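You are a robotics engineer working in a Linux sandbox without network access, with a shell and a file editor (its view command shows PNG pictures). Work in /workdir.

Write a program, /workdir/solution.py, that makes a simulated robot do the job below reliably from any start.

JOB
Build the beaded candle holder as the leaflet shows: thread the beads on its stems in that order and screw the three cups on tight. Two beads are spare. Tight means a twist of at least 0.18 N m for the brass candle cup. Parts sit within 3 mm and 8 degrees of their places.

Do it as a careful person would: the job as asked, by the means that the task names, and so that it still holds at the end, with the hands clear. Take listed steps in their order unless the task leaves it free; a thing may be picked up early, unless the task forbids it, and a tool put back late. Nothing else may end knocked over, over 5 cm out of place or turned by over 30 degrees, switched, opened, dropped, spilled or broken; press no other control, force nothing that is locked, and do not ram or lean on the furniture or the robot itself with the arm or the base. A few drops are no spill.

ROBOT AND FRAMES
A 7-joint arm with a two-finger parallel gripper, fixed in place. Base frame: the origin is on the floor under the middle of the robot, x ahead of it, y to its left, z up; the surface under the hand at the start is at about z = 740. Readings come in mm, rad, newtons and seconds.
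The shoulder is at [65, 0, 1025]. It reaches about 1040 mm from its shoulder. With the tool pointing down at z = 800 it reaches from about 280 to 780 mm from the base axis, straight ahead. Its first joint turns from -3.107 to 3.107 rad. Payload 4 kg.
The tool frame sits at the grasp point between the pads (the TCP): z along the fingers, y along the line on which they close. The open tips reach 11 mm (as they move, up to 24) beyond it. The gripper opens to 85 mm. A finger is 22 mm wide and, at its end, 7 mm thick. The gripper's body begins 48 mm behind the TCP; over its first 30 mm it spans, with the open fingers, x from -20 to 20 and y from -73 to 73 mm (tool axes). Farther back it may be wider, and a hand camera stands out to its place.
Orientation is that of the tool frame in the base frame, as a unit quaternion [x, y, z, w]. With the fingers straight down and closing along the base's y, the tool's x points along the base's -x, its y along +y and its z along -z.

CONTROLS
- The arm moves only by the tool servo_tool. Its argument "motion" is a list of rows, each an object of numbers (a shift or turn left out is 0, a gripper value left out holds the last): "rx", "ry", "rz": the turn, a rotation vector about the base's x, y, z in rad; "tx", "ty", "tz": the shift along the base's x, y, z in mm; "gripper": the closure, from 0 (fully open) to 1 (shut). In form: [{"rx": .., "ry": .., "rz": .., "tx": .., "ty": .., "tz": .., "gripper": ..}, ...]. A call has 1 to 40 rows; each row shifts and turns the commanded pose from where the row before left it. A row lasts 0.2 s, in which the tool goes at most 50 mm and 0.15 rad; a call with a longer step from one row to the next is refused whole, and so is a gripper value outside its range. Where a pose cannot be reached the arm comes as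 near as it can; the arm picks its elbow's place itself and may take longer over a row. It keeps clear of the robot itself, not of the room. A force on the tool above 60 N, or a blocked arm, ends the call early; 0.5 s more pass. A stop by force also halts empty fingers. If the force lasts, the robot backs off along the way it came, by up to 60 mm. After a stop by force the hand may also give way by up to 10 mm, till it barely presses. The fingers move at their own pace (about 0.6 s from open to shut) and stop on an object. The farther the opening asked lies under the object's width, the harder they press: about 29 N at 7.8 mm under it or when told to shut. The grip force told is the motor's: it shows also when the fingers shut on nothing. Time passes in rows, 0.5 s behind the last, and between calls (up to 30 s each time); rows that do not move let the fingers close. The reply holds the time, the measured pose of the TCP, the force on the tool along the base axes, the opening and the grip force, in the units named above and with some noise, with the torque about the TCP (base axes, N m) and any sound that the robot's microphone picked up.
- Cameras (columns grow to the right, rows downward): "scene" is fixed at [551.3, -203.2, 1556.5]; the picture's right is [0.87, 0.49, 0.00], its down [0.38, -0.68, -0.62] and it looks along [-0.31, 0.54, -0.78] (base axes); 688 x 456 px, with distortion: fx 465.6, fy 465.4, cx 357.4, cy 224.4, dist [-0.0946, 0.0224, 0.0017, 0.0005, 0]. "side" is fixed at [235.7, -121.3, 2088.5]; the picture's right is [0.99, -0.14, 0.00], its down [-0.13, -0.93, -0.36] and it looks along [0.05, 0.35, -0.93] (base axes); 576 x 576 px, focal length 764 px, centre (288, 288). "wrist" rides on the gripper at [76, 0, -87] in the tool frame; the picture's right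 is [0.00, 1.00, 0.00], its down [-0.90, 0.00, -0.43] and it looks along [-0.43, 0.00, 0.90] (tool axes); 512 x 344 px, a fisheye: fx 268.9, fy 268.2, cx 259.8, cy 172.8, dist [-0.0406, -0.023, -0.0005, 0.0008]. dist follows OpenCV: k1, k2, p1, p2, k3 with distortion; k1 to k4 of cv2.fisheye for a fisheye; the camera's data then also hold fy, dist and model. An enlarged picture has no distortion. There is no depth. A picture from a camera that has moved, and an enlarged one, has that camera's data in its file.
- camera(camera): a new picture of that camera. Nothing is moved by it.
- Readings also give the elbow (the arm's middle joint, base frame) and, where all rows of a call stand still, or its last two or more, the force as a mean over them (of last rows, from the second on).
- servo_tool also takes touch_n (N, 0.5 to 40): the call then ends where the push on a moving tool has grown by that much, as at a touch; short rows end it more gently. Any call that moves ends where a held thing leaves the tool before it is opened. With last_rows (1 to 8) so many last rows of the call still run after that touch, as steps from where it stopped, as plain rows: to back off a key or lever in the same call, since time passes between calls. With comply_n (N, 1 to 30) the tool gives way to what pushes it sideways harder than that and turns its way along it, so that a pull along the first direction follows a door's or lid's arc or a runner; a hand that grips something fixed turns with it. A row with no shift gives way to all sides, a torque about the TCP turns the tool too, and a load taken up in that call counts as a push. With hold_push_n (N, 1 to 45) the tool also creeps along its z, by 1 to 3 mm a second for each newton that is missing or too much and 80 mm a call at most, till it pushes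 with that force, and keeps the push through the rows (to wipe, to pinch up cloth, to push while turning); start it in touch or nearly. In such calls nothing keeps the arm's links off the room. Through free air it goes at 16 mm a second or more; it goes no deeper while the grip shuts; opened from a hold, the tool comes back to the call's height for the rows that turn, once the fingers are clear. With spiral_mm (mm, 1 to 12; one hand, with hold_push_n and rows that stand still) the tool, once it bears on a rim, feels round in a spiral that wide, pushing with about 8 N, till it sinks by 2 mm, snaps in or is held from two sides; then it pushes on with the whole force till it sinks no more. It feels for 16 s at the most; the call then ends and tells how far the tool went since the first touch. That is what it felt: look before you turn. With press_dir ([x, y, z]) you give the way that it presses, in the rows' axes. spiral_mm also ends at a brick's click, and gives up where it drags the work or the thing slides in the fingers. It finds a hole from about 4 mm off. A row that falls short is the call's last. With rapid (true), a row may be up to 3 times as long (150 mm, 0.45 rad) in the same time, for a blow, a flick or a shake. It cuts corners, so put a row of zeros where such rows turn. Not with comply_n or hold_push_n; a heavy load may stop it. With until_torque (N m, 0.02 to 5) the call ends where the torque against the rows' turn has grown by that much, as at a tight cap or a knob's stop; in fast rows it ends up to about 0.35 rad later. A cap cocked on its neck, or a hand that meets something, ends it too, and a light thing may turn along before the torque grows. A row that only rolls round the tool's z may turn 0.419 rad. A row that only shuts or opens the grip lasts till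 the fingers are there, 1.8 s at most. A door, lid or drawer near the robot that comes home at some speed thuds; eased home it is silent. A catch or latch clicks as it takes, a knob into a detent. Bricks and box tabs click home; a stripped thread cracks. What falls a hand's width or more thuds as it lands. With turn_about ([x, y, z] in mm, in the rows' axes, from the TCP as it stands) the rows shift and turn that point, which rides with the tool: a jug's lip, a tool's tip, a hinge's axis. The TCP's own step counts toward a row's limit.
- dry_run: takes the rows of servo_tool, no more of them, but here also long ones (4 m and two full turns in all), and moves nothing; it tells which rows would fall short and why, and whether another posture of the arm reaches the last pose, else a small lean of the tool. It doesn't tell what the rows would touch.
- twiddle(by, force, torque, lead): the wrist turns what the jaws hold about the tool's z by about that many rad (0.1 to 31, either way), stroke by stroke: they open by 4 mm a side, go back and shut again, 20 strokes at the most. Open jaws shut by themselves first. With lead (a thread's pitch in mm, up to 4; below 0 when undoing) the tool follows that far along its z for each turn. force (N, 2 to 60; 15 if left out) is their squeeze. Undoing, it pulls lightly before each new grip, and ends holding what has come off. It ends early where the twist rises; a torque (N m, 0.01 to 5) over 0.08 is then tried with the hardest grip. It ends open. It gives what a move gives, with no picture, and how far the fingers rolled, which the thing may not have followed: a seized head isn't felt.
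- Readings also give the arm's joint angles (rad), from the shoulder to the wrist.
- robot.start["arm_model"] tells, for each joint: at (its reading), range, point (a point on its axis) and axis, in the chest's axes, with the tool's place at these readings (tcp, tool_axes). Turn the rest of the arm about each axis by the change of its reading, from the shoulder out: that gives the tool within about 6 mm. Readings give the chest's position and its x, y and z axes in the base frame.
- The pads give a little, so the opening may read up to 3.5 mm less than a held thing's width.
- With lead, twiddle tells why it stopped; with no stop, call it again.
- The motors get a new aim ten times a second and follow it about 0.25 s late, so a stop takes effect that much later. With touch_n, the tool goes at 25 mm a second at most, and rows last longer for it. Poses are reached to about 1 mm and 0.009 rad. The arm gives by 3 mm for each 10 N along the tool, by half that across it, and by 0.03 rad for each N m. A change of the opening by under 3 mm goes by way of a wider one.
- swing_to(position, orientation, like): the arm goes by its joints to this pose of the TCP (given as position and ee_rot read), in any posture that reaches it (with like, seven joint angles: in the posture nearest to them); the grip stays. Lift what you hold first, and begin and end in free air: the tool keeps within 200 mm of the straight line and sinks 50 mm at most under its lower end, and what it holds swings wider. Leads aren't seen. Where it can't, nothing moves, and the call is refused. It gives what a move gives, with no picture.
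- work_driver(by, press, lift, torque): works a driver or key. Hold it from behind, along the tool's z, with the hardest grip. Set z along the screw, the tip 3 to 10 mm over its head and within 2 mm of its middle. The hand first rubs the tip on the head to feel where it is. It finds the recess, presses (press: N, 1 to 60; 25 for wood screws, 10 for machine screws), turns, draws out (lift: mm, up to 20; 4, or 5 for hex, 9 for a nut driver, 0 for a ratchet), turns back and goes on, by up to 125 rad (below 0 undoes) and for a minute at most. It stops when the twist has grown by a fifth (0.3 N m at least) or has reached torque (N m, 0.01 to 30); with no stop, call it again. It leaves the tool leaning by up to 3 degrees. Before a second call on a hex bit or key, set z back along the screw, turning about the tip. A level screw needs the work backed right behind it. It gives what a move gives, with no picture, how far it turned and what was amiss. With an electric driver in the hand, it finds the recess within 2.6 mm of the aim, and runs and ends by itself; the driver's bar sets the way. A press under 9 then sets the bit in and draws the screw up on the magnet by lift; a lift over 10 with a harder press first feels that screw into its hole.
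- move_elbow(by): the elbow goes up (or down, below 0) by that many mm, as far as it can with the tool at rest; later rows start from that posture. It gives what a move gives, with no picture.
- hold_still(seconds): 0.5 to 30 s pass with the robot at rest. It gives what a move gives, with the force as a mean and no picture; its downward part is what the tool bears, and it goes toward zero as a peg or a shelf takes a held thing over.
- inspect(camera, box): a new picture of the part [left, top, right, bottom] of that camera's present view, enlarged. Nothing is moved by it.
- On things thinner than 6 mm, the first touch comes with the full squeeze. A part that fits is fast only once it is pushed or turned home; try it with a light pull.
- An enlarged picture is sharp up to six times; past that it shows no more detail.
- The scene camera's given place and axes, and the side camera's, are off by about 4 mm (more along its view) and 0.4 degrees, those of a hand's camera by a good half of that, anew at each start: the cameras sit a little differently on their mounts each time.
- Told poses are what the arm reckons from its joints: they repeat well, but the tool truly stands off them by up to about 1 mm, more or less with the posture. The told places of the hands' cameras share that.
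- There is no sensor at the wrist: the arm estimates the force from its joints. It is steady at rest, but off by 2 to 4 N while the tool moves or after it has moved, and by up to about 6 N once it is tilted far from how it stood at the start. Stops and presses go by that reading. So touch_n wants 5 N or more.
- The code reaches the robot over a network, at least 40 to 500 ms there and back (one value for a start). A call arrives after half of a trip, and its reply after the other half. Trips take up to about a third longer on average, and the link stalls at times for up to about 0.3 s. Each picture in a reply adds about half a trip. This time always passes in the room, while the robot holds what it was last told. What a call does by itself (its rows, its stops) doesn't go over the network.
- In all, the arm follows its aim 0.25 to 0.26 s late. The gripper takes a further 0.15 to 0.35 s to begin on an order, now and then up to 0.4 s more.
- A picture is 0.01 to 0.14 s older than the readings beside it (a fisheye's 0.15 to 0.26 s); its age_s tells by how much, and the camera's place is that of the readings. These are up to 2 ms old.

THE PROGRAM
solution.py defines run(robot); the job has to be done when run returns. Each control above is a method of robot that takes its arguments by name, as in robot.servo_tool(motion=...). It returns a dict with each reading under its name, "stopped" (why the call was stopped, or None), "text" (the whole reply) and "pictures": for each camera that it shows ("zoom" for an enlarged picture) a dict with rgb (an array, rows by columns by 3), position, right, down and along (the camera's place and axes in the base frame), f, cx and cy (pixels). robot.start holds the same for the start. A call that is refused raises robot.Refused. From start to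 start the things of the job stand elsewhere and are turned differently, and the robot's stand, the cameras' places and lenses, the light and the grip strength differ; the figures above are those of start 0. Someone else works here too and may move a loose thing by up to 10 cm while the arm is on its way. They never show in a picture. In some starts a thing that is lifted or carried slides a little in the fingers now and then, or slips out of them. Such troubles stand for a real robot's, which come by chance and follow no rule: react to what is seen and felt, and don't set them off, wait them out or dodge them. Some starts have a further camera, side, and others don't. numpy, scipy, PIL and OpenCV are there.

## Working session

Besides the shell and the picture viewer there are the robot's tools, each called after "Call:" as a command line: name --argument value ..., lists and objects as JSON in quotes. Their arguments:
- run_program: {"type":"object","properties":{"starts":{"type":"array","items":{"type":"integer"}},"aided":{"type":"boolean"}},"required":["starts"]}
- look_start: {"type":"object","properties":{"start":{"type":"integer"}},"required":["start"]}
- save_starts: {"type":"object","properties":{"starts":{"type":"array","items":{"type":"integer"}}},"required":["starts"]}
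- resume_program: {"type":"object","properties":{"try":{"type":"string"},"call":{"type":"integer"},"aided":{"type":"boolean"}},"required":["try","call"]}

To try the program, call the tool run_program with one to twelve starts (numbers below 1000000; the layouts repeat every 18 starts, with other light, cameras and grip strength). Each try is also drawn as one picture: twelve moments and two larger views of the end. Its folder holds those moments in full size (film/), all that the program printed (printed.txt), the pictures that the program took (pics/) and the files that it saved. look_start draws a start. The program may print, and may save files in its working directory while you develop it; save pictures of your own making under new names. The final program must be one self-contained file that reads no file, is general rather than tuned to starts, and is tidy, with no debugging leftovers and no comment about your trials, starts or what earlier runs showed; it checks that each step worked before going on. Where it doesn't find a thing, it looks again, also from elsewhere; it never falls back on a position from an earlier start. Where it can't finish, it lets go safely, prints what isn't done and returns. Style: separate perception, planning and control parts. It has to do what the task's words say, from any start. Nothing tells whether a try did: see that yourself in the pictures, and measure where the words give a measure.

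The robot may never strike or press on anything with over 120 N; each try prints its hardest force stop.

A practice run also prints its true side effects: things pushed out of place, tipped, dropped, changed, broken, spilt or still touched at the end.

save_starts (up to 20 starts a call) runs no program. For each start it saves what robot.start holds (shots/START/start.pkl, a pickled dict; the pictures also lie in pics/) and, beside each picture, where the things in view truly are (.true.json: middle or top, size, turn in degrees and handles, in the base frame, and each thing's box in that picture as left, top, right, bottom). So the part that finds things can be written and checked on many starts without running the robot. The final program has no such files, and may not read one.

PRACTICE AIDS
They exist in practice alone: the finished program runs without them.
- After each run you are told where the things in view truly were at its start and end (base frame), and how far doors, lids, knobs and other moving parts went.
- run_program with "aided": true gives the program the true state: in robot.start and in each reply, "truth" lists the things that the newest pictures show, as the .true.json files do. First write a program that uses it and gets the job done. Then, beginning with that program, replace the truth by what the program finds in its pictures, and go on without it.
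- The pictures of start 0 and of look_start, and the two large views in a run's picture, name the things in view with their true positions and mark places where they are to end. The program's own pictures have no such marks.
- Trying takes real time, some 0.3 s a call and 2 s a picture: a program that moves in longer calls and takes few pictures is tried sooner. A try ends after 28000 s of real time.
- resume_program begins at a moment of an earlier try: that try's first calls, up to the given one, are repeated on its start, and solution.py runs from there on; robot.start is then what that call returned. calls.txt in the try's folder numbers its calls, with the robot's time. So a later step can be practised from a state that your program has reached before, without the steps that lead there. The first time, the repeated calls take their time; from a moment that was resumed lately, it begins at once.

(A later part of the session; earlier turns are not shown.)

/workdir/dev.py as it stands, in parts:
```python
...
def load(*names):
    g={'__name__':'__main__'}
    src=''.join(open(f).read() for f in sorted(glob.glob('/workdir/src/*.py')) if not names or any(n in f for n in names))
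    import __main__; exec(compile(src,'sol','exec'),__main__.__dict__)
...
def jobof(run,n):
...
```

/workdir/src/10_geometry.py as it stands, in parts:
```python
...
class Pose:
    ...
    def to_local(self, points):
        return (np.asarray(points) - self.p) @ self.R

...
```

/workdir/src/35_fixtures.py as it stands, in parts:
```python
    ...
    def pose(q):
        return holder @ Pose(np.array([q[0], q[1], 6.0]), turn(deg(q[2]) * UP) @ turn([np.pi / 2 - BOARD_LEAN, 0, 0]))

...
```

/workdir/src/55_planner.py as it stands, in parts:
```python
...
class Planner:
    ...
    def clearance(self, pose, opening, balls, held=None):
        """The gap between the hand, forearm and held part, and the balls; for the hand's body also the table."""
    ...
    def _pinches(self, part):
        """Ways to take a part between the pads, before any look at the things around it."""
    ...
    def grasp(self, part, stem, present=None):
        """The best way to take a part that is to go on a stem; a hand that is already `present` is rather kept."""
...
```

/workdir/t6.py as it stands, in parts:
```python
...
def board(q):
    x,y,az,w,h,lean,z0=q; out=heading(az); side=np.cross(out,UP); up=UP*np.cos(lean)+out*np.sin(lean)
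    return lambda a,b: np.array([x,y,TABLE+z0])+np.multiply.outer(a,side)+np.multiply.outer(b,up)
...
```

Call:
run_program --starts '[40,41,45,51,38,42]'

```text
start 40: the program ran to its end; ended at 1436 s after 560 calls; force stops 0; side effects: none; picture: runs/032_start40/film.png
truly, at the start (base frame, mm): orange bicone bead middle [502.0, 585.0, 751.0], turned 84.0 degrees; white disc bead middle [177.0, 796.0, 750.0], turned -116.0 degrees; blue round bead middle [57.0, 696.0, 751.0], turned -7.0 degrees; teal wheel bead middle [227.0, 654.0, 751.0], turned -32.0 degrees; red barrel bead middle [378.0, 344.0, 754.0], turned 104.0 degrees; black drum bead middle [104.0, 663.0, 750.0], turned -45.0 degrees; white disc bead middle [418.0, 390.0, 745.0], turned -17.0 degrees; red barrel bead middle [173.0, 711.0, 759.0], turned 122.0 degrees; teal wheel bead middle [761.0, 228.0, 748.0], turned -171.0 degrees; orange bicone bead middle [565.0, 501.0, 751.0], turned 150.0 degrees; blue round bead middle [454.0, 613.0, 751.0], turned 154.0 degrees; orange bicone bead middle [631.0, 449.0, 751.0], turned 52.0 degrees; white disc bead middle [649.0, 381.0, 745.0], turned -47.0 degrees; blue round bead middle [564.0, 225.0, 756.0], turned -104.0 degrees; teal wheel bead middle [719.0, 146.0, 748.0], turned -56.0 degrees; red barrel bead middle [769.0, 306.0, 754.0], turned 142.0 degrees
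truly, at the end (base frame, mm): orange bicone bead middle [440.0, 509.0, 855.0], turned 102.0 degrees; white disc bead middle [439.0, 509.0, 795.0], turned -136.0 degrees; blue round bead middle [499.0, 449.0, 814.0], turned -56.0 degrees; teal wheel bead middle [499.0, 449.0, 834.0], turned -76.0 degrees; red barrel bead middle [439.0, 509.0, 814.0], turned 101.0 degrees; black drum bead middle [440.0, 509.0, 780.0], turned -56.0 degrees; white disc bead middle [499.0, 449.0, 798.0], turned -63.0 degrees; red barrel bead middle [379.0, 569.0, 856.0], turned 79.0 degrees; teal wheel bead middle [439.0, 509.0, 836.0], turned -149.0 degrees; orange bicone bead middle [379.0, 570.0, 781.0], turned 110.0 degrees; blue round bead middle [439.0, 509.0, 878.0], turned 123.0 degrees; orange bicone bead middle [499.0, 449.0, 781.0], turned 55.0 degrees; white disc bead middle [379.0, 569.0, 798.0], turned -32.0 degrees; blue round bead middle [379.0, 569.0, 814.0], turned -71.0 degrees; teal wheel bead middle [379.0, 570.0, 834.0], turned -62.0 degrees; red barrel bead middle [499.0, 449.0, 856.0], turned 167.0 degrees

start 41: the program ran to its end; ended at 1396 s after 560 calls; force stops 0; side effects: none; picture: runs/032_start41/film.png
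truly, at the start (base frame, mm): orange bicone bead middle [622.0, 393.0, 751.0], turned 11.0 degrees; white disc bead middle [187.0, 756.0, 745.0], turned -29.0 degrees; blue round bead middle [290.0, 372.0, 751.0], turned -147.0 degrees; teal wheel bead middle [175.0, 565.0, 753.0], turned -159.0 degrees; red barrel bead middle [372.0, 145.0, 754.0], turned 155.0 degrees; black drum bead middle [50.0, 454.0, 750.0], turned -151.0 degrees; white disc bead middle [511.0, 247.0, 750.0], turned -55.0 degrees; red barrel bead middle [23.0, 531.0, 751.0], turned 124.0 degrees; teal wheel bead middle [726.0, 300.0, 748.0], turned -104.0 degrees; orange bicone bead middle [-5.0, 644.0, 751.0], turned -4.0 degrees; blue round bead middle [105.0, 629.0, 756.0], turned 81.0 degrees; orange bicone bead middle [666.0, 104.0, 751.0], turned 13.0 degrees; white disc bead middle [489.0, 69.0, 748.0], turned -59.0 degrees; blue round bead middle [517.0, 399.0, 751.0], turned -49.0 degrees; teal wheel bead middle [629.0, 291.0, 748.0], turned 55.0 degrees; red barrel bead middle [327.0, 182.0, 754.0], turned 174.0 degrees
truly, at the end (base frame, mm): orange bicone bead middle [368.0, 439.0, 855.0], turned 99.0 degrees; white disc bead middle [368.0, 440.0, 795.0], turned -16.0 degrees; blue round bead middle [368.0, 439.0, 878.0], turned 155.0 degrees; teal wheel bead middle [428.0, 379.0, 834.0], turned 137.0 degrees; red barrel bead middle [308.0, 499.0, 856.0], turned -171.0 degrees; black drum bead middle [368.0, 440.0, 780.0], turned 119.0 degrees; white disc bead middle [428.0, 379.0, 798.0], turned -34.0 degrees; red barrel bead middle [367.0, 439.0, 814.0], turned 96.0 degrees; teal wheel bead middle [368.0, 439.0, 836.0], turned -79.0 degrees; orange bicone bead middle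 [428.0, 379.0, 781.0], turned -61.0 degrees; blue round bead middle [308.0, 499.0, 814.0], turned 34.0 degrees; orange bicone bead middle [308.0, 500.0, 781.0], turned 82.0 degrees; white disc bead middle [308.0, 499.0, 798.0], turned 19.0 degrees; blue round bead middle [428.0, 379.0, 814.0], turned -55.0 degrees; teal wheel bead middle [308.0, 500.0, 834.0], turned 74.0 degrees; red barrel bead middle [428.0, 379.0, 856.0], turned 176.0 degrees

start 45: the program ran to its end; ended at 568 s after 359 calls; force stops 0; side effects: none; picture: runs/032_start45/film.png
truly, at the start (base frame, mm): orange bicone bead middle [331.0, 250.0, 751.0], turned -38.0 degrees; white disc bead middle [329.0, 696.0, 745.0], turned -84.0 degrees; blue round bead middle [180.0, 476.0, 751.0], turned -135.0 degrees; teal wheel bead middle [109.0, 480.0, 748.0], turned 137.0 degrees; red barrel bead middle [236.0, 533.0, 754.0], turned 54.0 degrees; black drum bead middle [4.0, 601.0, 750.0], turned -160.0 degrees; white disc bead middle [561.0, 228.0, 750.0], turned 82.0 degrees; red barrel bead middle [288.0, 449.0, 754.0], turned 140.0 degrees; teal wheel bead middle [467.0, 530.0, 748.0], turned 74.0 degrees; orange bicone bead middle [151.0, 675.0, 756.0], turned -42.0 degrees; blue round bead middle [-33.0, 650.0, 751.0], turned -83.0 degrees; orange bicone bead middle [680.0, 166.0, 751.0], turned -165.0 degrees; white disc bead middle [432.0, 167.0, 745.0], turned -135.0 degrees; blue round bead middle [366.0, 386.0, 751.0], turned 76.0 degrees; teal wheel bead middle [710.0, 211.0, 748.0], turned -158.0 degrees; red barrel bead middle [555.0, 438.0, 759.0], turned -84.0 degrees
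truly, at the end (base frame, mm): orange bicone bead middle [331.0, 250.0, 751.0], turned -38.0 degrees; white disc bead middle [428.0, 449.0, 798.0], turned -56.0 degrees; blue round bead middle [308.0, 569.0, 814.0], turned -170.0 degrees; teal wheel bead middle [428.0, 449.0, 834.0], turned 99.0 degrees; red barrel bead middle [308.0, 570.0, 856.0], turned 29.0 degrees; black drum bead middle [368.0, 509.0, 780.0], turned 134.0 degrees; white disc bead middle [368.0, 509.0, 795.0], turned 51.0 degrees; red barrel bead middle [368.0, 509.0, 814.0], turned 96.0 degrees; teal wheel bead middle [368.0, 510.0, 836.0], turned 66.0 degrees; orange bicone bead middle [428.0, 448.0, 781.0], turned -77.0 degrees; blue round bead middle [428.0, 449.0, 814.0], turned -137.0 degrees; orange bicone bead middle [308.0, 569.0, 781.0], turned -135.0 degrees; white disc bead middle [308.0, 569.0, 798.0], turned -116.0 degrees; blue round bead middle [366.0, 386.0, 751.0], turned 76.0 degrees; teal wheel bead middle [308.0, 569.0, 834.0], turned -129.0 degrees; red barrel bead middle [555.0, 438.0, 759.0], turned -84.0 degrees

start 51: the program ran to its end; ended at 1219 s after 557 calls; force stops 0; side effects: none; picture: runs/032_start51/film.png
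truly, at the start (base frame, mm): orange bicone bead middle [711.0, 333.0, 751.0], turned 102.0 degrees; white disc bead middle [298.0, 302.0, 745.0], turned -145.0 degrees; blue round bead middle [169.0, 429.0, 751.0], turned -14.0 degrees; teal wheel bead middle [9.0, 520.0, 748.0], turned -142.0 degrees; red barrel bead middle [390.0, 179.0, 751.0], turned 142.0 degrees; black drum bead middle [14.0, 704.0, 750.0], turned 104.0 degrees; white disc bead middle [357.0, 286.0, 745.0], turned 24.0 degrees; red barrel bead middle [277.0, 811.0, 754.0], turned -66.0 degrees; teal wheel bead middle [516.0, 20.0, 748.0], turned -47.0 degrees; orange bicone bead middle [198.0, 336.0, 751.0], turned 148.0 degrees; blue round bead middle [-32.0, 605.0, 751.0], turned -69.0 degrees; orange bicone bead middle [253.0, 266.0, 751.0], turned 61.0 degrees; white disc bead middle [352.0, 156.0, 745.0], turned 170.0 degrees; blue round bead middle [416.0, 99.0, 751.0], turned -128.0 degrees; teal wheel bead middle [559.0, 156.0, 753.0], turned 117.0 degrees; red barrel bead middle [747.0, 156.0, 754.0], turned -44.0 degrees
truly, at the end (base frame, mm): orange bicone bead middle [368.0, 438.0, 855.0], turned 121.0 degrees; white disc bead middle [308.0, 499.0, 798.0], turned -142.0 degrees; blue round bead middle [368.0, 438.0, 878.0], turned -45.0 degrees; teal wheel bead middle [428.0, 378.0, 834.0], turned 167.0 degrees; red barrel bead middle [368.0, 438.0, 814.0], turned 172.0 degrees; black drum bead middle [368.0, 438.0, 780.0], turned 61.0 degrees; white disc bead middle [428.0, 378.0, 798.0], turned 26.0 degrees; red barrel bead middle [428.0, 378.0, 856.0], turned -127.0 degrees; teal wheel bead middle [308.0, 499.0, 834.0], turned -7.0 degrees; orange bicone bead middle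 [308.0, 499.0, 781.0], turned 119.0 degrees; blue round bead middle [428.0, 378.0, 814.0], turned -94.0 degrees; orange bicone bead middle [428.0, 379.0, 781.0], turned 60.0 degrees; white disc bead middle [368.0, 438.0, 795.0], turned -168.0 degrees; blue round bead middle [308.0, 498.0, 814.0], turned -105.0 degrees; teal wheel bead middle [368.0, 438.0, 836.0], turned 146.0 degrees; red barrel bead middle [308.0, 499.0, 856.0], turned -13.0 degrees

start 38: the program ran to its end; ended at 1156 s after 537 calls; force stops 0; side effects: none; picture: runs/032_start38/film.png
truly, at the start (base frame, mm): orange bicone bead middle [676.0, 90.0, 751.0], turned -148.0 degrees; white disc bead middle [459.0, 177.0, 745.0], turned 18.0 degrees; blue round bead middle [649.0, 421.0, 751.0], turned -137.0 degrees; teal wheel bead middle [449.0, 640.0, 748.0], turned 12.0 degrees; red barrel bead middle [592.0, -41.0, 759.0], turned 10.0 degrees; black drum bead middle [481.0, 504.0, 755.0], turned -168.0 degrees; white disc bead middle [707.0, -167.0, 745.0], turned -128.0 degrees; red barrel bead middle [492.0, 552.0, 759.0], turned 61.0 degrees; teal wheel bead middle [379.0, 57.0, 748.0], turned -93.0 degrees; orange bicone bead middle [431.0, 486.0, 756.0], turned 122.0 degrees; blue round bead middle [378.0, 316.0, 751.0], turned 114.0 degrees; orange bicone bead middle [608.0, 24.0, 756.0], turned 134.0 degrees; white disc bead middle [510.0, 28.0, 749.0], turned -160.0 degrees; blue round bead middle [439.0, 115.0, 751.0], turned 120.0 degrees; teal wheel bead middle [483.0, -233.0, 748.0], turned -26.0 degrees; red barrel bead middle [456.0, 274.0, 754.0], turned 157.0 degrees
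truly, at the end (base frame, mm): orange bicone bead middle [570.0, 285.0, 781.0], turned -155.0 degrees; white disc bead middle [570.0, 200.0, 795.0], turned -12.0 degrees; blue round bead middle [571.0, 200.0, 878.0], turned 144.0 degrees; teal wheel bead middle [570.0, 115.0, 834.0], turned -48.0 degrees; red barrel bead middle [571.0, 285.0, 856.0], turned 12.0 degrees; black drum bead middle [571.0, 200.0, 780.0], turned 157.0 degrees; white disc bead middle [571.0, 285.0, 798.0], turned -115.0 degrees; red barrel bead middle [570.0, 200.0, 814.0], turned 18.0 degrees; teal wheel bead middle [570.0, 200.0, 836.0], turned -101.0 degrees; orange bicone bead middle [571.0, 115.0, 781.0], turned 77.0 degrees; blue round bead middle [570.0, 115.0, 814.0], turned 71.0 degrees; orange bicone bead middle [570.0, 200.0, 855.0], turned 142.0 degrees; white disc bead middle [570.0, 115.0, 798.0], turned -87.0 degrees; blue round bead middle [571.0, 285.0, 814.0], turned 98.0 degrees; teal wheel bead middle [571.0, 285.0, 834.0], turned 3.0 degrees; red barrel bead middle [571.0, 115.0, 856.0], turned 122.0 degrees

start 42: the program ran to its end; ended at 1150 s after 547 calls; force stops 0; side effects: none; picture: runs/032_start42/film.png
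truly, at the start (base frame, mm): orange bicone bead middle [671.0, 149.0, 751.0], turned -18.0 degrees; white disc bead middle [471.0, 222.0, 745.0], turned -120.0 degrees; blue round bead middle [479.0, 149.0, 751.0], turned 79.0 degrees; teal wheel bead middle [380.0, 282.0, 748.0], turned 16.0 degrees; red barrel bead middle [365.0, 58.0, 754.0], turned 56.0 degrees; black drum bead middle [476.0, 617.0, 750.0], turned 148.0 degrees; white disc bead middle [416.0, -128.0, 749.0], turned -15.0 degrees; red barrel bead middle [415.0, 603.0, 754.0], turned 46.0 degrees; teal wheel bead middle [472.0, -107.0, 753.0], turned 79.0 degrees; orange bicone bead middle [584.0, 426.0, 756.0], turned -109.0 degrees; blue round bead middle [675.0, 599.0, 751.0], turned -102.0 degrees; orange bicone bead middle [371.0, -230.0, 751.0], turned 55.0 degrees; white disc bead middle [652.0, 42.0, 745.0], turned -35.0 degrees; blue round bead middle [425.0, 40.0, 751.0], turned 40.0 degrees; teal wheel bead middle [719.0, -143.0, 748.0], turned 101.0 degrees; red barrel bead middle [548.0, -273.0, 754.0], turned -91.0 degrees
truly, at the end (base frame, mm): orange bicone bead middle [570.0, 150.0, 855.0], turned 12.0 degrees; white disc bead middle [571.0, 150.0, 795.0], turned -89.0 degrees; blue round bead middle [570.0, 65.0, 814.0], turned 32.0 degrees; teal wheel bead middle [570.0, 150.0, 836.0], turned 34.0 degrees; red barrel bead middle [571.0, 65.0, 856.0], turned 45.0 degrees; black drum bead middle [570.0, 150.0, 780.0], turned 92.0 degrees; white disc bead middle [570.0, 235.0, 798.0], turned -40.0 degrees; red barrel bead middle [570.0, 150.0, 814.0], turned -11.0 degrees; teal wheel bead middle [570.0, 235.0, 834.0], turned 95.0 degrees; orange bicone bead middle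 [570.0, 65.0, 781.0], turned -142.0 degrees; blue round bead middle [571.0, 150.0, 878.0], turned -161.0 degrees; orange bicone bead middle [570.0, 235.0, 781.0], turned 123.0 degrees; white disc bead middle [570.0, 65.0, 798.0], turned -66.0 degrees; blue round bead middle [571.0, 235.0, 814.0], turned 32.0 degrees; teal wheel bead middle [571.0, 65.0, 834.0], turned 113.0 degrees; red barrel bead middle [571.0, 235.0, 856.0], turned -60.0 degrees
```

```bash
cd /workdir && python3 brief.py runs/032_*
```

```text
##### runs/032_start38
   agreeing [0.78 2.57 0.73 0.81 0.65 0.20]
cal [0.27 1.91 0.22] [-0.04  0.01 -0.03] [570.02 200.63 900.00]
stems [  0.23  -0.16 146.67] -0.00 [1, 0, 2]
survey [black 1.3 blue 0.7 blue 0.8 blue 1.0 cup 0.8 cup 0.9 cup 1.4 green 0.8 orange 1.0 orange 1.1 orange 1.1 pink 1.2 red 0.5 red 1.1 red 1.5 teal 0.4 teal 0.6 teal 0.9 white 0.9 white 1.1 white 1.5]
== white 2 call 116
   loose white [510.01  28.34 749.79] tilt 20 sup 0.80 hole 0.79 share 1.00 height 0.5
   loose white [509.91  28.34 749.40] tilt 20 sup 0.79 hole 0.81 share 1.00 height 0.1
== teal 0 call 210
   [222 servo_tool t=357.7] sttouch| None | [571.9, 285.0, 902.8] [-1.3, -1.9, 0.0] 29.5
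== orange 1 call 301
   held [ 2.57 -0.56 12.31] [ 0.03  0.13 -0.99] moved 6.1 7deg sup 0.82 hole 0.00 share 0.98
== cup 0 call 337
   tip [-0.45  0.08  0.00] sup 0.45 share 1.00 tilt 1 depth 10
  TROUBLE the stem's tip is not clearly seen
wrench 45.2 25.4 idle -0.03 twists [0.34 0.47 0.34 0.23 0.41 0.59 0.58 0.58]
   twist 0.49 turned 25.5
stems [  0.11   0.34 146.67] -0.19 [1, 0, 2]
== cup 2 call 405
wrench 44.8 26.1 idle -0.05 twists [0.19 0.12 0.16 0.34 0.40 0.31 0.49 0.43]
   twist 0.41 turned 25.1
stems [  0.12  -0.08 146.67] 0.09 [1, 0, 2]
== cup 1 call 469
   recentre
wrench 44.8 26.6 idle -0.06 twists [0.17 0.21 0.19 0.23 0.40 0.28 0.37 0.47]
   twist 0.38 turned 25.4
stems [  0.28  -0.09 146.67] -0.16 [1, 0, 2]
LEFT [] parts [('pink', array([583.51, 533.92, 749.50])), ('green', array([457.25, 407.73, 753.00]))]
  min sup {'loose': 0.76, 'held': 0.64, 'tip': 0.45, 'stack': 0.51} gaps -0.6..3.2 tip max 0.6 ins max 0.9
##### runs/032_start40
   agreeing [ 1.86  0.44  0.64 22.46  0.83]
cal [-0.40  0.70  9.08] [-0.01 -0.01  0.02] [438.28 508.04 900.00]
stems [ -0.04  -0.29 146.67] -0.04 [1, 0, 2]
survey [black 0.4 blue 0.8 blue 1.0 blue 1.3 cup 1.3 cup 1.5 green 1.2 orange 1.3 orange 1.4 orange 1.9 pink 1.3 red 0.5 red 0.6 red 1.7 teal 0.7 teal 0.8 teal 1.2 white 0.5 white 1.0 white 1.4 white 1.7]
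== orange 0 call 42
   [54 servo_tool t=115.0] stotouch| None | [377.8, 568.6, 904.2] [-4.0, -0.2, 2.9] 26.2
   inserted depth 56.0 of 52.0 [-1.58 -0.27] lean 2.7 [-3.1, -1.4, 1.1]
== orange 2 call 61
   held [-2.23  0.43 18.98] [ 0.11 -0.07 -0.99] moved 3.8 4deg sup 0.80 hole 0.00 share 0.96
   [73 servo_tool t=152.4] stotouch| None | [499.2, 447.2, 904.4] [-1.8, -1.0, 2.0] 27.0
== black 1 call 80
   held [-1.01  0.25 19.15] [ 0.01  0.00 -1.00] moved 4.1 0deg sup 0.82 hole 0.65 share 0.79
   [92 servo_tool t=190.3] stotouch| None | [438.9, 507.8, 924.9] [-0.7, -0.1, 3.6] 25.5
   inserted depth 4.0 of 52.0 [2.03 0.12] lean 1.8 [-2.0, -3.4, 18.8]
  TROUBLE the stem missed the hole of the black part
   stack black [-0.24 -1.43  1.06] along -2.8 sup 0.48 hole 0.02
== white 2 call 126
  TROUBLE the white part is no longer where it was
   [143 servo_tool t=288.2] sttouch| None | [497.2, 448.1, 902.7] [0.2, -1.9, 1.7] 30.0
== white 1 call 150
   held [-4.96  0.83 22.78] [ 0.49  0.05 -0.87] moved 0.7 8deg sup 0.50 hole 0.36 share 0.92
== red 1 call 204
   held [-1.49  0.54 15.29] [ 0.02  0.00 -1.00] moved 3.8 1deg sup 0.86 hole 0.74 share 0.82
== teal 0 call 222
   held [-2.28  0.40 20.82] [-0.01  0.00 -1.00] moved 4.2 1deg sup 0.82 hole 0.89 share 0.92
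== teal 2 call 243
   loose teal [226.46 650.56 747.82] tilt 22 sup 0.87 hole 0.92 share 1.00 height -3.5
   held [-1.26  0.47 21.19] [-0.12 -0.05 -0.99] moved 3.6 3deg sup 0.82 hole 0.89 share 0.92
   [255 servo_tool t=511.5] sttouch| None | [501.9, 448.9, 904.8] [-2.1, 0.2, 1.6] 29.6
== teal 1 call 263
   held [-2.36  0.53 22.17] [ 0.10  0.00 -1.00] moved 3.7 1deg sup 0.87 hole 0.86 share 0.94
== red 0 call 281
   held [-2.31  0.66 15.06] [ 0.06 -0.01 -1.00] moved 4.1 1deg sup 0.84 hole 0.71 share 0.85
== red 2 call 299
   held [-1.22  0.30 17.38] [ 0.27 -0.00 -0.96] moved 3.8 1deg sup 0.80 hole 0.60 share 0.87
== orange 1 call 317
   held [-1.44  0.67 19.97] [ 0.11  0.02 -0.99] moved 4.1 1deg sup 0.79 hole 0.00 share 0.95
== cup 0 call 356
   held [-2.08  0.65 26.91] [ 0.02 -0.00 -1.00] moved 4.2 1deg sup 0.78 hole 0.00 share 0.79
   recentre
wrench 45.2 21.0 idle 0.09 twists [0.37 0.39 0.57 0.39 0.58 0.48 0.42 0.33]
   twist 0.38 turned 25.4
stems [ -0.03   0.88 146.67] -0.05 [1, 0, 2]
== cup 2 call 422
   held [-1.61  0.62 26.58] [ 0.02 -0.00 -1.00] moved 4.0 1deg sup 0.81 hole 0.00 share 0.76
   inserted depth 11.1 of 10.0 [-1.43 -0.97] lean 0.6 [-0.5, -0.4, 6.0]
   recentre
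wrench 45.6 21.3 idle 0.03 twists [0.30 0.41 0.38 0.60 0.46 0.46 0.69 0.83]
   twist 0.54 turned 25.6
stems [  0.32  -0.59 146.67] -0.03 [1, 0, 2]
== cup 1 call 490
   held [-2.29  0.31 26.60] [ 0.01  0.01 -1.00] moved 4.1 1deg sup 0.80 hole 0.00 share 0.76
   recentre
wrench 44.8 20.6 idle 0.06 twists [0.30 0.31 0.47 0.45 0.42 0.20 0.13 0.50]
   twist 0.30 turned 25.8
stems [  0.18  -0.03 146.67] 0.00 [1, 0, 2]
LEFT [] parts [('green', array([294.63, 670.24, 753.00])), ('pink', array([233.19, 830.66, 749.50]))]
  min sup {'loose': 0.78, 'held': 0.5, 'tip': 0.51, 'stack': 0.48} gaps -0.6..3.4 tip max 0.6 ins max 2.0
##### runs/032_start41
   agreeing [0.61 1.47 0.68 0.69 0.95 0.17]
cal [0.77 1.19 4.85] [-0.01  0.03 -0.05] [368.34 438.11 899.97]
stems [  0.11  -0.12 146.67] -0.03 [1, 0, 2]
survey [black 0.6 blue 0.9 blue 0.9 blue 1.5 cup 0.4 cup 1.0 cup 1.4 green 0.8 orange 1.0 orange 1.2 orange 1.7 pink 1.3 red 0.6 red 0.7 red 1.2 teal 0.3 teal 0.7 teal 1.3 white 0.1 white 1.2 white 1.6 white 1.8]
== black 1 call 80
   [92 servo_tool t=186.7] stotouch| None | [367.5, 438.0, 922.6] [1.7, -1.7, 0.5] 25.6
== white 0 call 100
   loose white [488.48  68.35 747.04] tilt 12 sup 0.78 hole 0.74 share 1.00 height -0.7
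   [112 servo_tool t=226.0] sttouch| None | [309.5, 500.5, 904.0] [0.2, -2.0, 0.9] 30.1
   [113 servo_tool t=228.2] sttouch| None | [309.1, 501.1, 903.8] [0.5, -1.9, 3.0] 30.1
   inserted depth 3.4 of 52.0 [0.10 0.50] lean 5.5 [-0.1, -5.2, 12.0]
  TROUBLE the stem missed the hole of the white part
   [122 servo_tool t=245.3] sttouch| None | [307.6, 498.4, 890.6] [-0.4, -2.6, 1.7] 30.1
== white 2 call 128
   [141 servo_tool t=282.3] sttouch| None | [428.4, 378.7, 889.5] [0.9, -1.2, 0.5] 29.4
== white 1 call 147
   held [-1.53 -0.00 23.00] [ 0.26 -0.00 -0.97] moved 0.0 0deg sup 0.00 hole 0.00 share 0.00
   held [-1.53 -0.00 23.00] [ 0.26 -0.00 -0.97] moved 0.0 0deg sup 0.00 hole 0.00 share 0.00
  TROUBLE the white part is not clearly seen in the fingers
== red 1 call 207
   loose red [ 23.83 529.24 749.26] tilt 85 sup 0.85 hole 0.42 share 1.00 height -2.1
   loose red [ 22.75 529.85 751.21] tilt 85 sup 0.82 hole 0.70 share 1.00 height -0.2
   grasp cost 5.4 tilt 36 swivel -48
== teal 1 call 266
   [278 servo_tool t=551.7] sttouch| None | [367.7, 437.9, 924.3] [0.1, -0.7, 1.0] 29.4
== red 0 call 285
   [297 servo_tool t=587.4] sttouch| None | [309.9, 500.8, 903.7] [1.2, -1.3, -0.8] 22.4
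== orange 1 call 322
   [334 servo_tool t=656.7] sttouch| None | [368.4, 439.0, 922.9] [0.2, -1.8, 1.2] 26.9
== blue 1 call 341
   [353 servo_tool t=693.6] sttouch| None | [368.3, 438.8, 923.3] [0.6, -1.3, 0.6] 26.9
== cup 0 call 360
   recentre
wrench 45.1 26.6 idle -0.04 twists [0.16 0.39 0.37 0.52 0.38 0.43 0.54 0.50]
   twist 0.50 turned 25.6
stems [ -0.22   0.79 146.67] -0.13 [1, 0, 2]
== cup 2 call 427
   recentre
wrench 45.4 26.9 idle -0.09 twists [0.25 0.20 0.38 0.19 0.34 0.39 0.62 0.55]
   twist 0.50 turned 25.6
stems [  0.24   0.13 146.67] 0.00 [1, 0, 2]
== cup 1 call 494
   grasp cost 6.4 tilt 0 swivel 15
   tip [-0.31 -0.24  0.00] sup 0.48 share 1.00 tilt 1 depth 10
wrench 45.1 26.1 idle 0.03 twists [0.14 0.42 0.33 0.24 0.35 0.48 0.50 0.52]
   twist 0.37 turned 25.6
stems [  0.16   0.03 146.67] 0.11 [1, 0, 2]
LEFT [] parts [('pink', array([140.67, 682.37, 749.50])), ('green', array([140.88, 505.68, 753.00]))]
  min sup {'loose': 0.76, 'held': 0.0, 'tip': 0.48, 'stack': 0.5} gaps -0.4..2.9 tip max 0.6 ins max 1.1
##### runs/032_start42
   agreeing [1.88 0.86 0.55 0.20 1.15 0.14]
cal [-0.49  0.62  1.99] [-0.01 -0.03  0.05] [569.27 149.77 899.99]
stems [  0.03  -0.20 146.67] -0.01 [1, 0, 2]
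survey [black 0.5 blue 0.4 blue 0.6 blue 0.8 cup 1.0 cup 1.1 green 0.8 orange 1.0 orange 1.4 orange 1.4 pink 1.3 red 0.6 red 1.0 red 1.5 teal 0.6 teal 1.0 teal 1.1 white 0.7 white 1.2 white 1.2 white 1.3]
== orange 0 call 44
   [56 servo_tool t=92.0] stoptouch| None | [571.1, 235.0, 902.3] [-2.8, 1.1, -1.6] 26.8
   stack orange [-0.44 -0.04  3.18] along -1.3 sup 0.46 hole 0.00
== white 0 call 99
   loose white [ 414.76 -128.25  748.20] tilt 18 sup 0.78 hole 0.68 share 1.00 height -0.7
== white 2 call 117
  TROUBLE the white part is no longer where it was
== red 2 call 284
   [296 servo_tool t=456.0] sttouch| None | [571.4, 64.7, 904.2] [-1.4, -0.1, -2.0] 22.8
== orange 1 call 303
  TROUBLE the orange part is no longer where it was
   [320 servo_tool t=490.1] sttouch| None | [573.4, 149.7, 925.9] [-2.5, -1.8, 0.0] 26.8
== cup 0 call 345
   tip [-0.44  0.16  0.00] sup 0.49 share 1.00 tilt 0 depth 10
wrench 44.8 23.7 idle -0.00 twists [0.34 0.16 0.33 0.38 0.47 0.35 0.49 0.51]
   twist 0.42 turned 25.4
stems [  0.27   0.36 146.67] -0.16 [1, 0, 2]
== cup 2 call 409
wrench 45.2 24.9 idle -0.03 twists [0.36 0.38 0.30 0.31 0.40 0.42 0.63 0.61]
   twist 0.47 turned 25.7
stems [  0.20  -0.32 146.67] 0.08 [1, 0, 2]
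== cup 1 call 473
   tip [-0.64  0.19  0.00] sup 0.39 share 1.00 tilt 1 depth 10
  TROUBLE the stem's tip is not clearly seen
   recentre
wrench 45.2 25.0 idle -0.07 twists [0.28 0.26 0.31 0.35 0.44 0.39 0.48 0.59]
   twist 0.49 turned 26.0
stems [  0.25   0.09 146.67] -0.00 [1, 0, 2]
LEFT [] parts [('pink', array([603.92, 485.87, 749.50])), ('green', array([476.07, 365.14, 753.00]))]
  min sup {'loose': 0.72, 'held': 0.62, 'tip': 0.39, 'stack': 0.46} gaps -0.8..3.2 tip max 0.7 ins max 1.6
##### runs/032_start45
   agreeing [0.72 0.74 0.42 1.36 0.55 0.31]
cal [-0.33  1.10  3.35] [-0.02 -0.02  0.02] [367.18 509.12 899.97]
stems [  0.08   0.03 146.67] 0.02 [1, 0, 2]
survey [black 1.0 blue 0.8 blue 0.8 blue 1.5 cup 0.8 cup 1.3 cup 1.7 green 0.9 orange 0.6 orange 0.7 orange 1.1 pink 1.3 red 0.1 red 0.8 red 1.3 red 1.4 teal 0.6 teal 0.9 teal 1.1 white 1.1 white 1.3 white 1.6]
== white 2 call 117
  TROUBLE the white part is no longer where it was
   held [ 0.52 -0.33 23.42] [ 0.17  0.03 -0.98] moved 0.0 0deg sup 0.00 hole 0.00 share 0.00
  TROUBLE the white part is not clearly seen in the fingers
== white 1 call 144
   loose white [573.45 288.14 747.51] tilt 49 sup 0.32 hole 0.80 share 0.92 height -6.0
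  TROUBLE the white part is not clearly seen
== red 2 call 292
survey [blue 2.9 cup 2.0 cup 2.8 cup 4.0 green 3.0 orange 1.5 pink 3.0 red 0.8 red 2.3]
survey [blue 4.0 cup 3.3 cup 3.4 cup 4.9 green 4.5 orange 2.5 pink 4.1 red 1.6 red 2.3]
survey [blue 5.1 cup 4.2 cup 5.0 cup 5.8 green 5.4 orange 0.0 orange 3.2 pink 5.4 red 2.6 red 2.8 white 0.3]
  TROUBLE no red part is in sight and within reach
CANNOT GO ON no red part is in sight and within reach
LEFT ['the left stem lacks: cup', 'the middle stem lacks: orange, blue, cup', 'the right stem lacks: red, cup'] parts [('cup', array([ 67.32, 567.59, 760.50])), ('pink', array([137.11, 754.13, 749.50])), ('cup', array([422.24, 629
  min sup {'loose': 0.32, 'held': 0.0, 'tip': 0.57, 'stack': 0.54} gaps -0.5..2.9 tip max 0.4 ins max 0.8
##### runs/032_start51
   agreeing [1.31 1.23 0.41 0.58 0.72 0.08]
cal [-0.30  0.29 -0.32] [-0.01 -0.01 -0.02] [367.87 438.10 900.00]
stems [  0.40   0.15 146.67] -0.06 [1, 0, 2]
survey [black 0.6 blue 0.7 blue 0.7 blue 0.9 cup 1.1 cup 1.3 cup 1.5 green 0.8 orange 0.6 orange 1.0 orange 1.5 pink 1.4 red 0.5 red 0.7 red 1.4 teal 0.7 teal 0.8 teal 1.5 white 0.7 white 0.7 white 1.1]
== blue 2 call 170
  settled blue 2 5.348568575583643 t 304.1
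== red 1 call 188
   loose red [389.83 178.57 751.07] tilt 95 sup 0.88 hole 0.75 share 1.00 height -0.3
   loose red [390.80 179.22 752.18] tilt 86 sup 0.84 hole 0.75 share 1.00 height 0.8
   grasp cost 5.6 tilt 30 swivel 16
== red 2 call 284
   held [-7.22 -0.60  5.63] [-0.82 -0.02 -0.58] moved 12.4 83deg sup 0.59 hole 0.00 share 0.56
   held [ 0.81  0.02 14.42] [ 0.50 -0.01 -0.86] moved 11.9 85deg sup 0.71 hole 0.57 share 0.84
   held [ 1.25  0.07 14.37] [ 0.48  0.00 -0.88] moved 0.4 2deg sup 0.55 hole 0.08 share 0.84
   held [ 2.63 -0.04 14.29] [ 0.41 -0.04 -0.91] moved 1.4 5deg sup 0.45 hole 0.03 share 0.86
   [304 servo_tool t=504.2] sttouch| None | [225.0, 459.1, 767.7] [-0.6, 2.1, 2.1] 22.4
   put down [0.46 0.36 0.51]
== cup 0 call 360
wrench 44.8 34.4 idle -0.12 twists [-0.04  0.26  0.33  0.43  0.39  0.59  0.38  0.53]
   twist 0.56 turned 25.6
stems [ -0.34   0.18 146.67] -0.06 [1, 0, 2]
== cup 2 call 424
wrench 45.6 35.6 idle -0.06 twists [0.14 0.05 0.20 0.25 0.34 0.41 0.16 0.58]
   twist 0.39 turned 25.1
stems [  0.53  -0.12 146.67] 0.01 [1, 0, 2]
== cup 1 call 488
   tip [-0.79 -0.19  0.00] sup 0.49 share 1.00 tilt 4 depth 10
   recentre
wrench 45.1 35.1 idle -0.13 twists [0.24 0.10 0.14 0.10 0.29 0.29 0.34 0.33]
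   twist 0.38 turned 25.6
stems [  0.11   0.25 146.67] -0.00 [1, 0, 2]
LEFT [] parts [('pink', array([139.67, 683.28, 749.50])), ('green', array([138.76, 506.31, 753.00])), ('black', array([314.63, 133.14, 751.50])), ('black', array([365.81,  80.64, 751.50]))]
  min sup {'loose': 0.64, 'held': 0.45, 'tip': 0.49, 'stack': 0.53} gaps 0.5..5.3 tip max 0.9 ins max 0.9
```

```bash
cd /workdir; tail -n 1 runs/032_start45/log.txt | tr -d ' ' | sed 's/array//g'; head -n 24 runs/032_start40/log.txt | cut -c1-150; cat > t15.py <<'EOF'
from dev import *; load()
j,l=jobof('runs/032_start45',292)
for part in j.bench.parts:
    print(part.name,part.pose.p,part.pose.axis,j.bench.holder.to_local(part.pose.p))
    if part.name=='red':
        g=j.planner.grasp(part,2); G=list(j.planner._pinches(part)); print('  ',g and g.cost,len(G))
        balls=j.bench.balls(without=part); print('  ',sorted([round(j.planner.clearance(x.pose,x.width+10,balls),1) for x in G])[-5:])
print(j.bench.holder.to_local(j.bench.board.p))
EOF
python3 t15.py; python3 - <<'EOF'
import pickle
L=pickle.load(open('/workdir/runs/032_start45/log.pkl','rb'))
print([(i,l['n'],l['cam'][0]) for i,l in enumerate(L) if 117<l['n']<160 or l['n']>290])
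L=pickle.load(open('/workdir/runs/032_start41/log.pkl','rb'))
print([(i,l['n'],l['cam'][0]) for i,l in enumerate(L) if 147<l['n']<170])
L=pickle.load(open('/workdir/runs/032_start51/log.pkl','rb'))
print([(i,l['n'],l['cam'][0]) for i,l in enumerate(L) if 284<l['n']<305])
EOF
```

```text
LEFT['theleftstemlacks:cup','themiddlestemlacks:orange,blue,cup','therightstemlacks:red,cup']parts[('cup',([67.32,567.59,760.50])),('pink',([137.11,754.13,749.50])),('cup',([422.24,629.46,760.50])),('green',([138.31,578.16,753.00])),('blue',([363.03,386.20,753.00])),('red',([554.46,436.31,755.50])),('red',([549.64,441.63,755.50])),('cup',([272.29,326.67,760.50])),('orange',([329.17,252.76,753.00])),('white',([462.96,41.24,746.50])),('orange',([44.60,583.50,753.00]))]
holder 0.80 0.66 0.66 [439.43 506.59 757.00]
sight 1 0 0 [-0.95  1.08  0.00] 0.72
sight 1 -70 0 [-0.10  0.03  0.00] 0.74
sight 1 -75 28 [-1.28  0.36  0.00] 0.62
sight 1 70 0 [-3.55  6.48 -0.00] 0.47
sight 1 75 28 [ 1.75 -0.50  0.00] 0.63
   agreeing [ 1.86  0.44  0.64 22.46  0.83]
cal [-0.40  0.70  9.08] [-0.01 -0.01  0.02] [438.28 508.04 900.00]
sight 1 0 0 [-0.17 -0.51 -0.00] 0.73
sight 1 -50 0 [-0.10  0.05 -0.00] 0.69
sight 0 0 0 [ 0.19 -0.66 -0.00] 0.74
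sight 0 -50 0 [ 0.21 -0.20 -0.00] 0.69
sight 2 0 0 [-0.41 -0.41 -0.00] 0.72
sight 2 -50 0 [ 0.01 -0.01 -0.00] 0.56
stems [ -0.04  -0.29 146.67] -0.04 [1, 0, 2]
survey [('black', np.float64(0.4)), ('blue', np.float64(0.8)), ('blue', np.float64(1.0)), ('blue', np.float64(1.3)), ('cup', np.float64(1.3)), ('cup',
== orange 0 call 42
   loose orange [563.76 498.88 748.77] tilt 0 sup 0.83 hole 0.00 share 1.00 height -2.8
   grasp cost 0.5 tilt 3 swivel -0
   grip 27.0 21.7 [-0.13  0.22 -0.41]
   held [-1.21  0.53 17.01] [ 0.06 -0.04 -1.00] moved 3.1 2deg sup 0.82 hole 0.00 share 0.94
   held [-0.74  0.58 17.57] [ 0.03 -0.02 -1.00] moved 0.7 2deg sup 0.79 hole 0.00 share 0.94
   tip [-0.10  0.27  0.00] sup 0.68 share 1.00 tilt 4 depth 52
   [54 servo_tool t=115.0] stopped in row 8: the force on the tool changed by as much as was asked; the commanded pose now lies on the row's line, as 
cup [ 71.12 563.31 760.5 ] [0. 0. 1.] [-247.77 -171.     20.5 ]
pink [137.11 754.13 749.5 ] [0. 0. 1.] [-335.96   10.63    9.5 ]
cup [425.52 626.64 760.5 ] [0. 0. 1.] [-41.82 124.29  20.5 ]
green [138.31 578.16 753.  ] [0. 0. 1.] [-210.74 -113.     13.  ]
blue [364.26 386.07 753.  ] [0. 0. 1.] [ 84.87 -89.19  13.  ]
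red [566.68 433.07 755.5 ] [0. 0. 1.] [194.85  87.13  15.5 ]
   None 189
   [-2.0, -2.0, -2.0, -2.0, -2.0]
red [551.76 437.21 755.5 ] [0. 0. 1.] [181.37  79.51  15.5 ]
   None 191
   [-1.7, -1.7, -1.7, -1.7, -1.7]
cup [271.16 326.59 760.5 ] [0. 0. 1.] [  61.06 -197.07   20.5 ]
orange [328.37 250.5  753.  ] [0. 0. 1.] [ 155.31 -210.46   13.  ]
black [372.11 143.46 751.5 ] [0. 0. 1.] [ 261.9  -255.27   11.5 ]
white [566.05 273.19 746.5 ] [0. 0. 1.] [307.41 -26.42   6.5 ]
[-40.99 188.69   6.  ]
[(46, 119, 'w'), (47, 121, 'w'), (48, 124, 'w'), (49, 125, 'z'), (50, 130, 'z'), (51, 132, 'z'), (52, 136, 'z'), (53, 140, 'z'), (54, 144, 'z'), (55, 146, 'w'), (56, 147, 'z'), (57, 150, 'w'), (58, 151, 'z'), (59, 156, 'z'), (60, 158, 'z'), (104, 292, 'z'), (105, 294, 'w'), (106, 296, 'w'), (107, 298, 'w'), (108, 300, 'w'), (109, 302, 'w'), (110, 304, 'w'), (111, 306, 'w'), (112, 308, 'w'), (113, 310, 'w'), (114, 312, 'w'), (115, 315, 'w'), (116, 317, 'w'), (117, 320, 'w'), (118, 323, 'w'), (119, 325, 'w'), (120, 328, 'w'), (121, 330, 'w'), (122, 332, 'w'), (123, 334, 'w'), (124, 336, 'w'), (125, 338, 'w'), (126, 340, 'w'), (127, 342, 'w'), (128, 344, 'w'), (129, 346, 'w'), (130, 348, 'w'), (131, 350, 'w'), (132, 352, 'w'), (133, 354, 'w'), (134, 356, 'w'), (135, 358, 's'), (136, 359, 'z')]
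[(54, 149, 'w'), (55, 150, 'z'), (56, 155, 'z'), (57, 157, 'z'), (58, 161, 'z'), (59, 165, 'z'), (60, 169, 'z')]
[(102, 286, 'w'), (103, 287, 'z'), (104, 292, 'z'), (105, 294, 'w'), (106, 295, 'z'), (107, 297, 'w'), (108, 298, 'z'), (109, 300, 'w'), (110, 301, 'z')]
```

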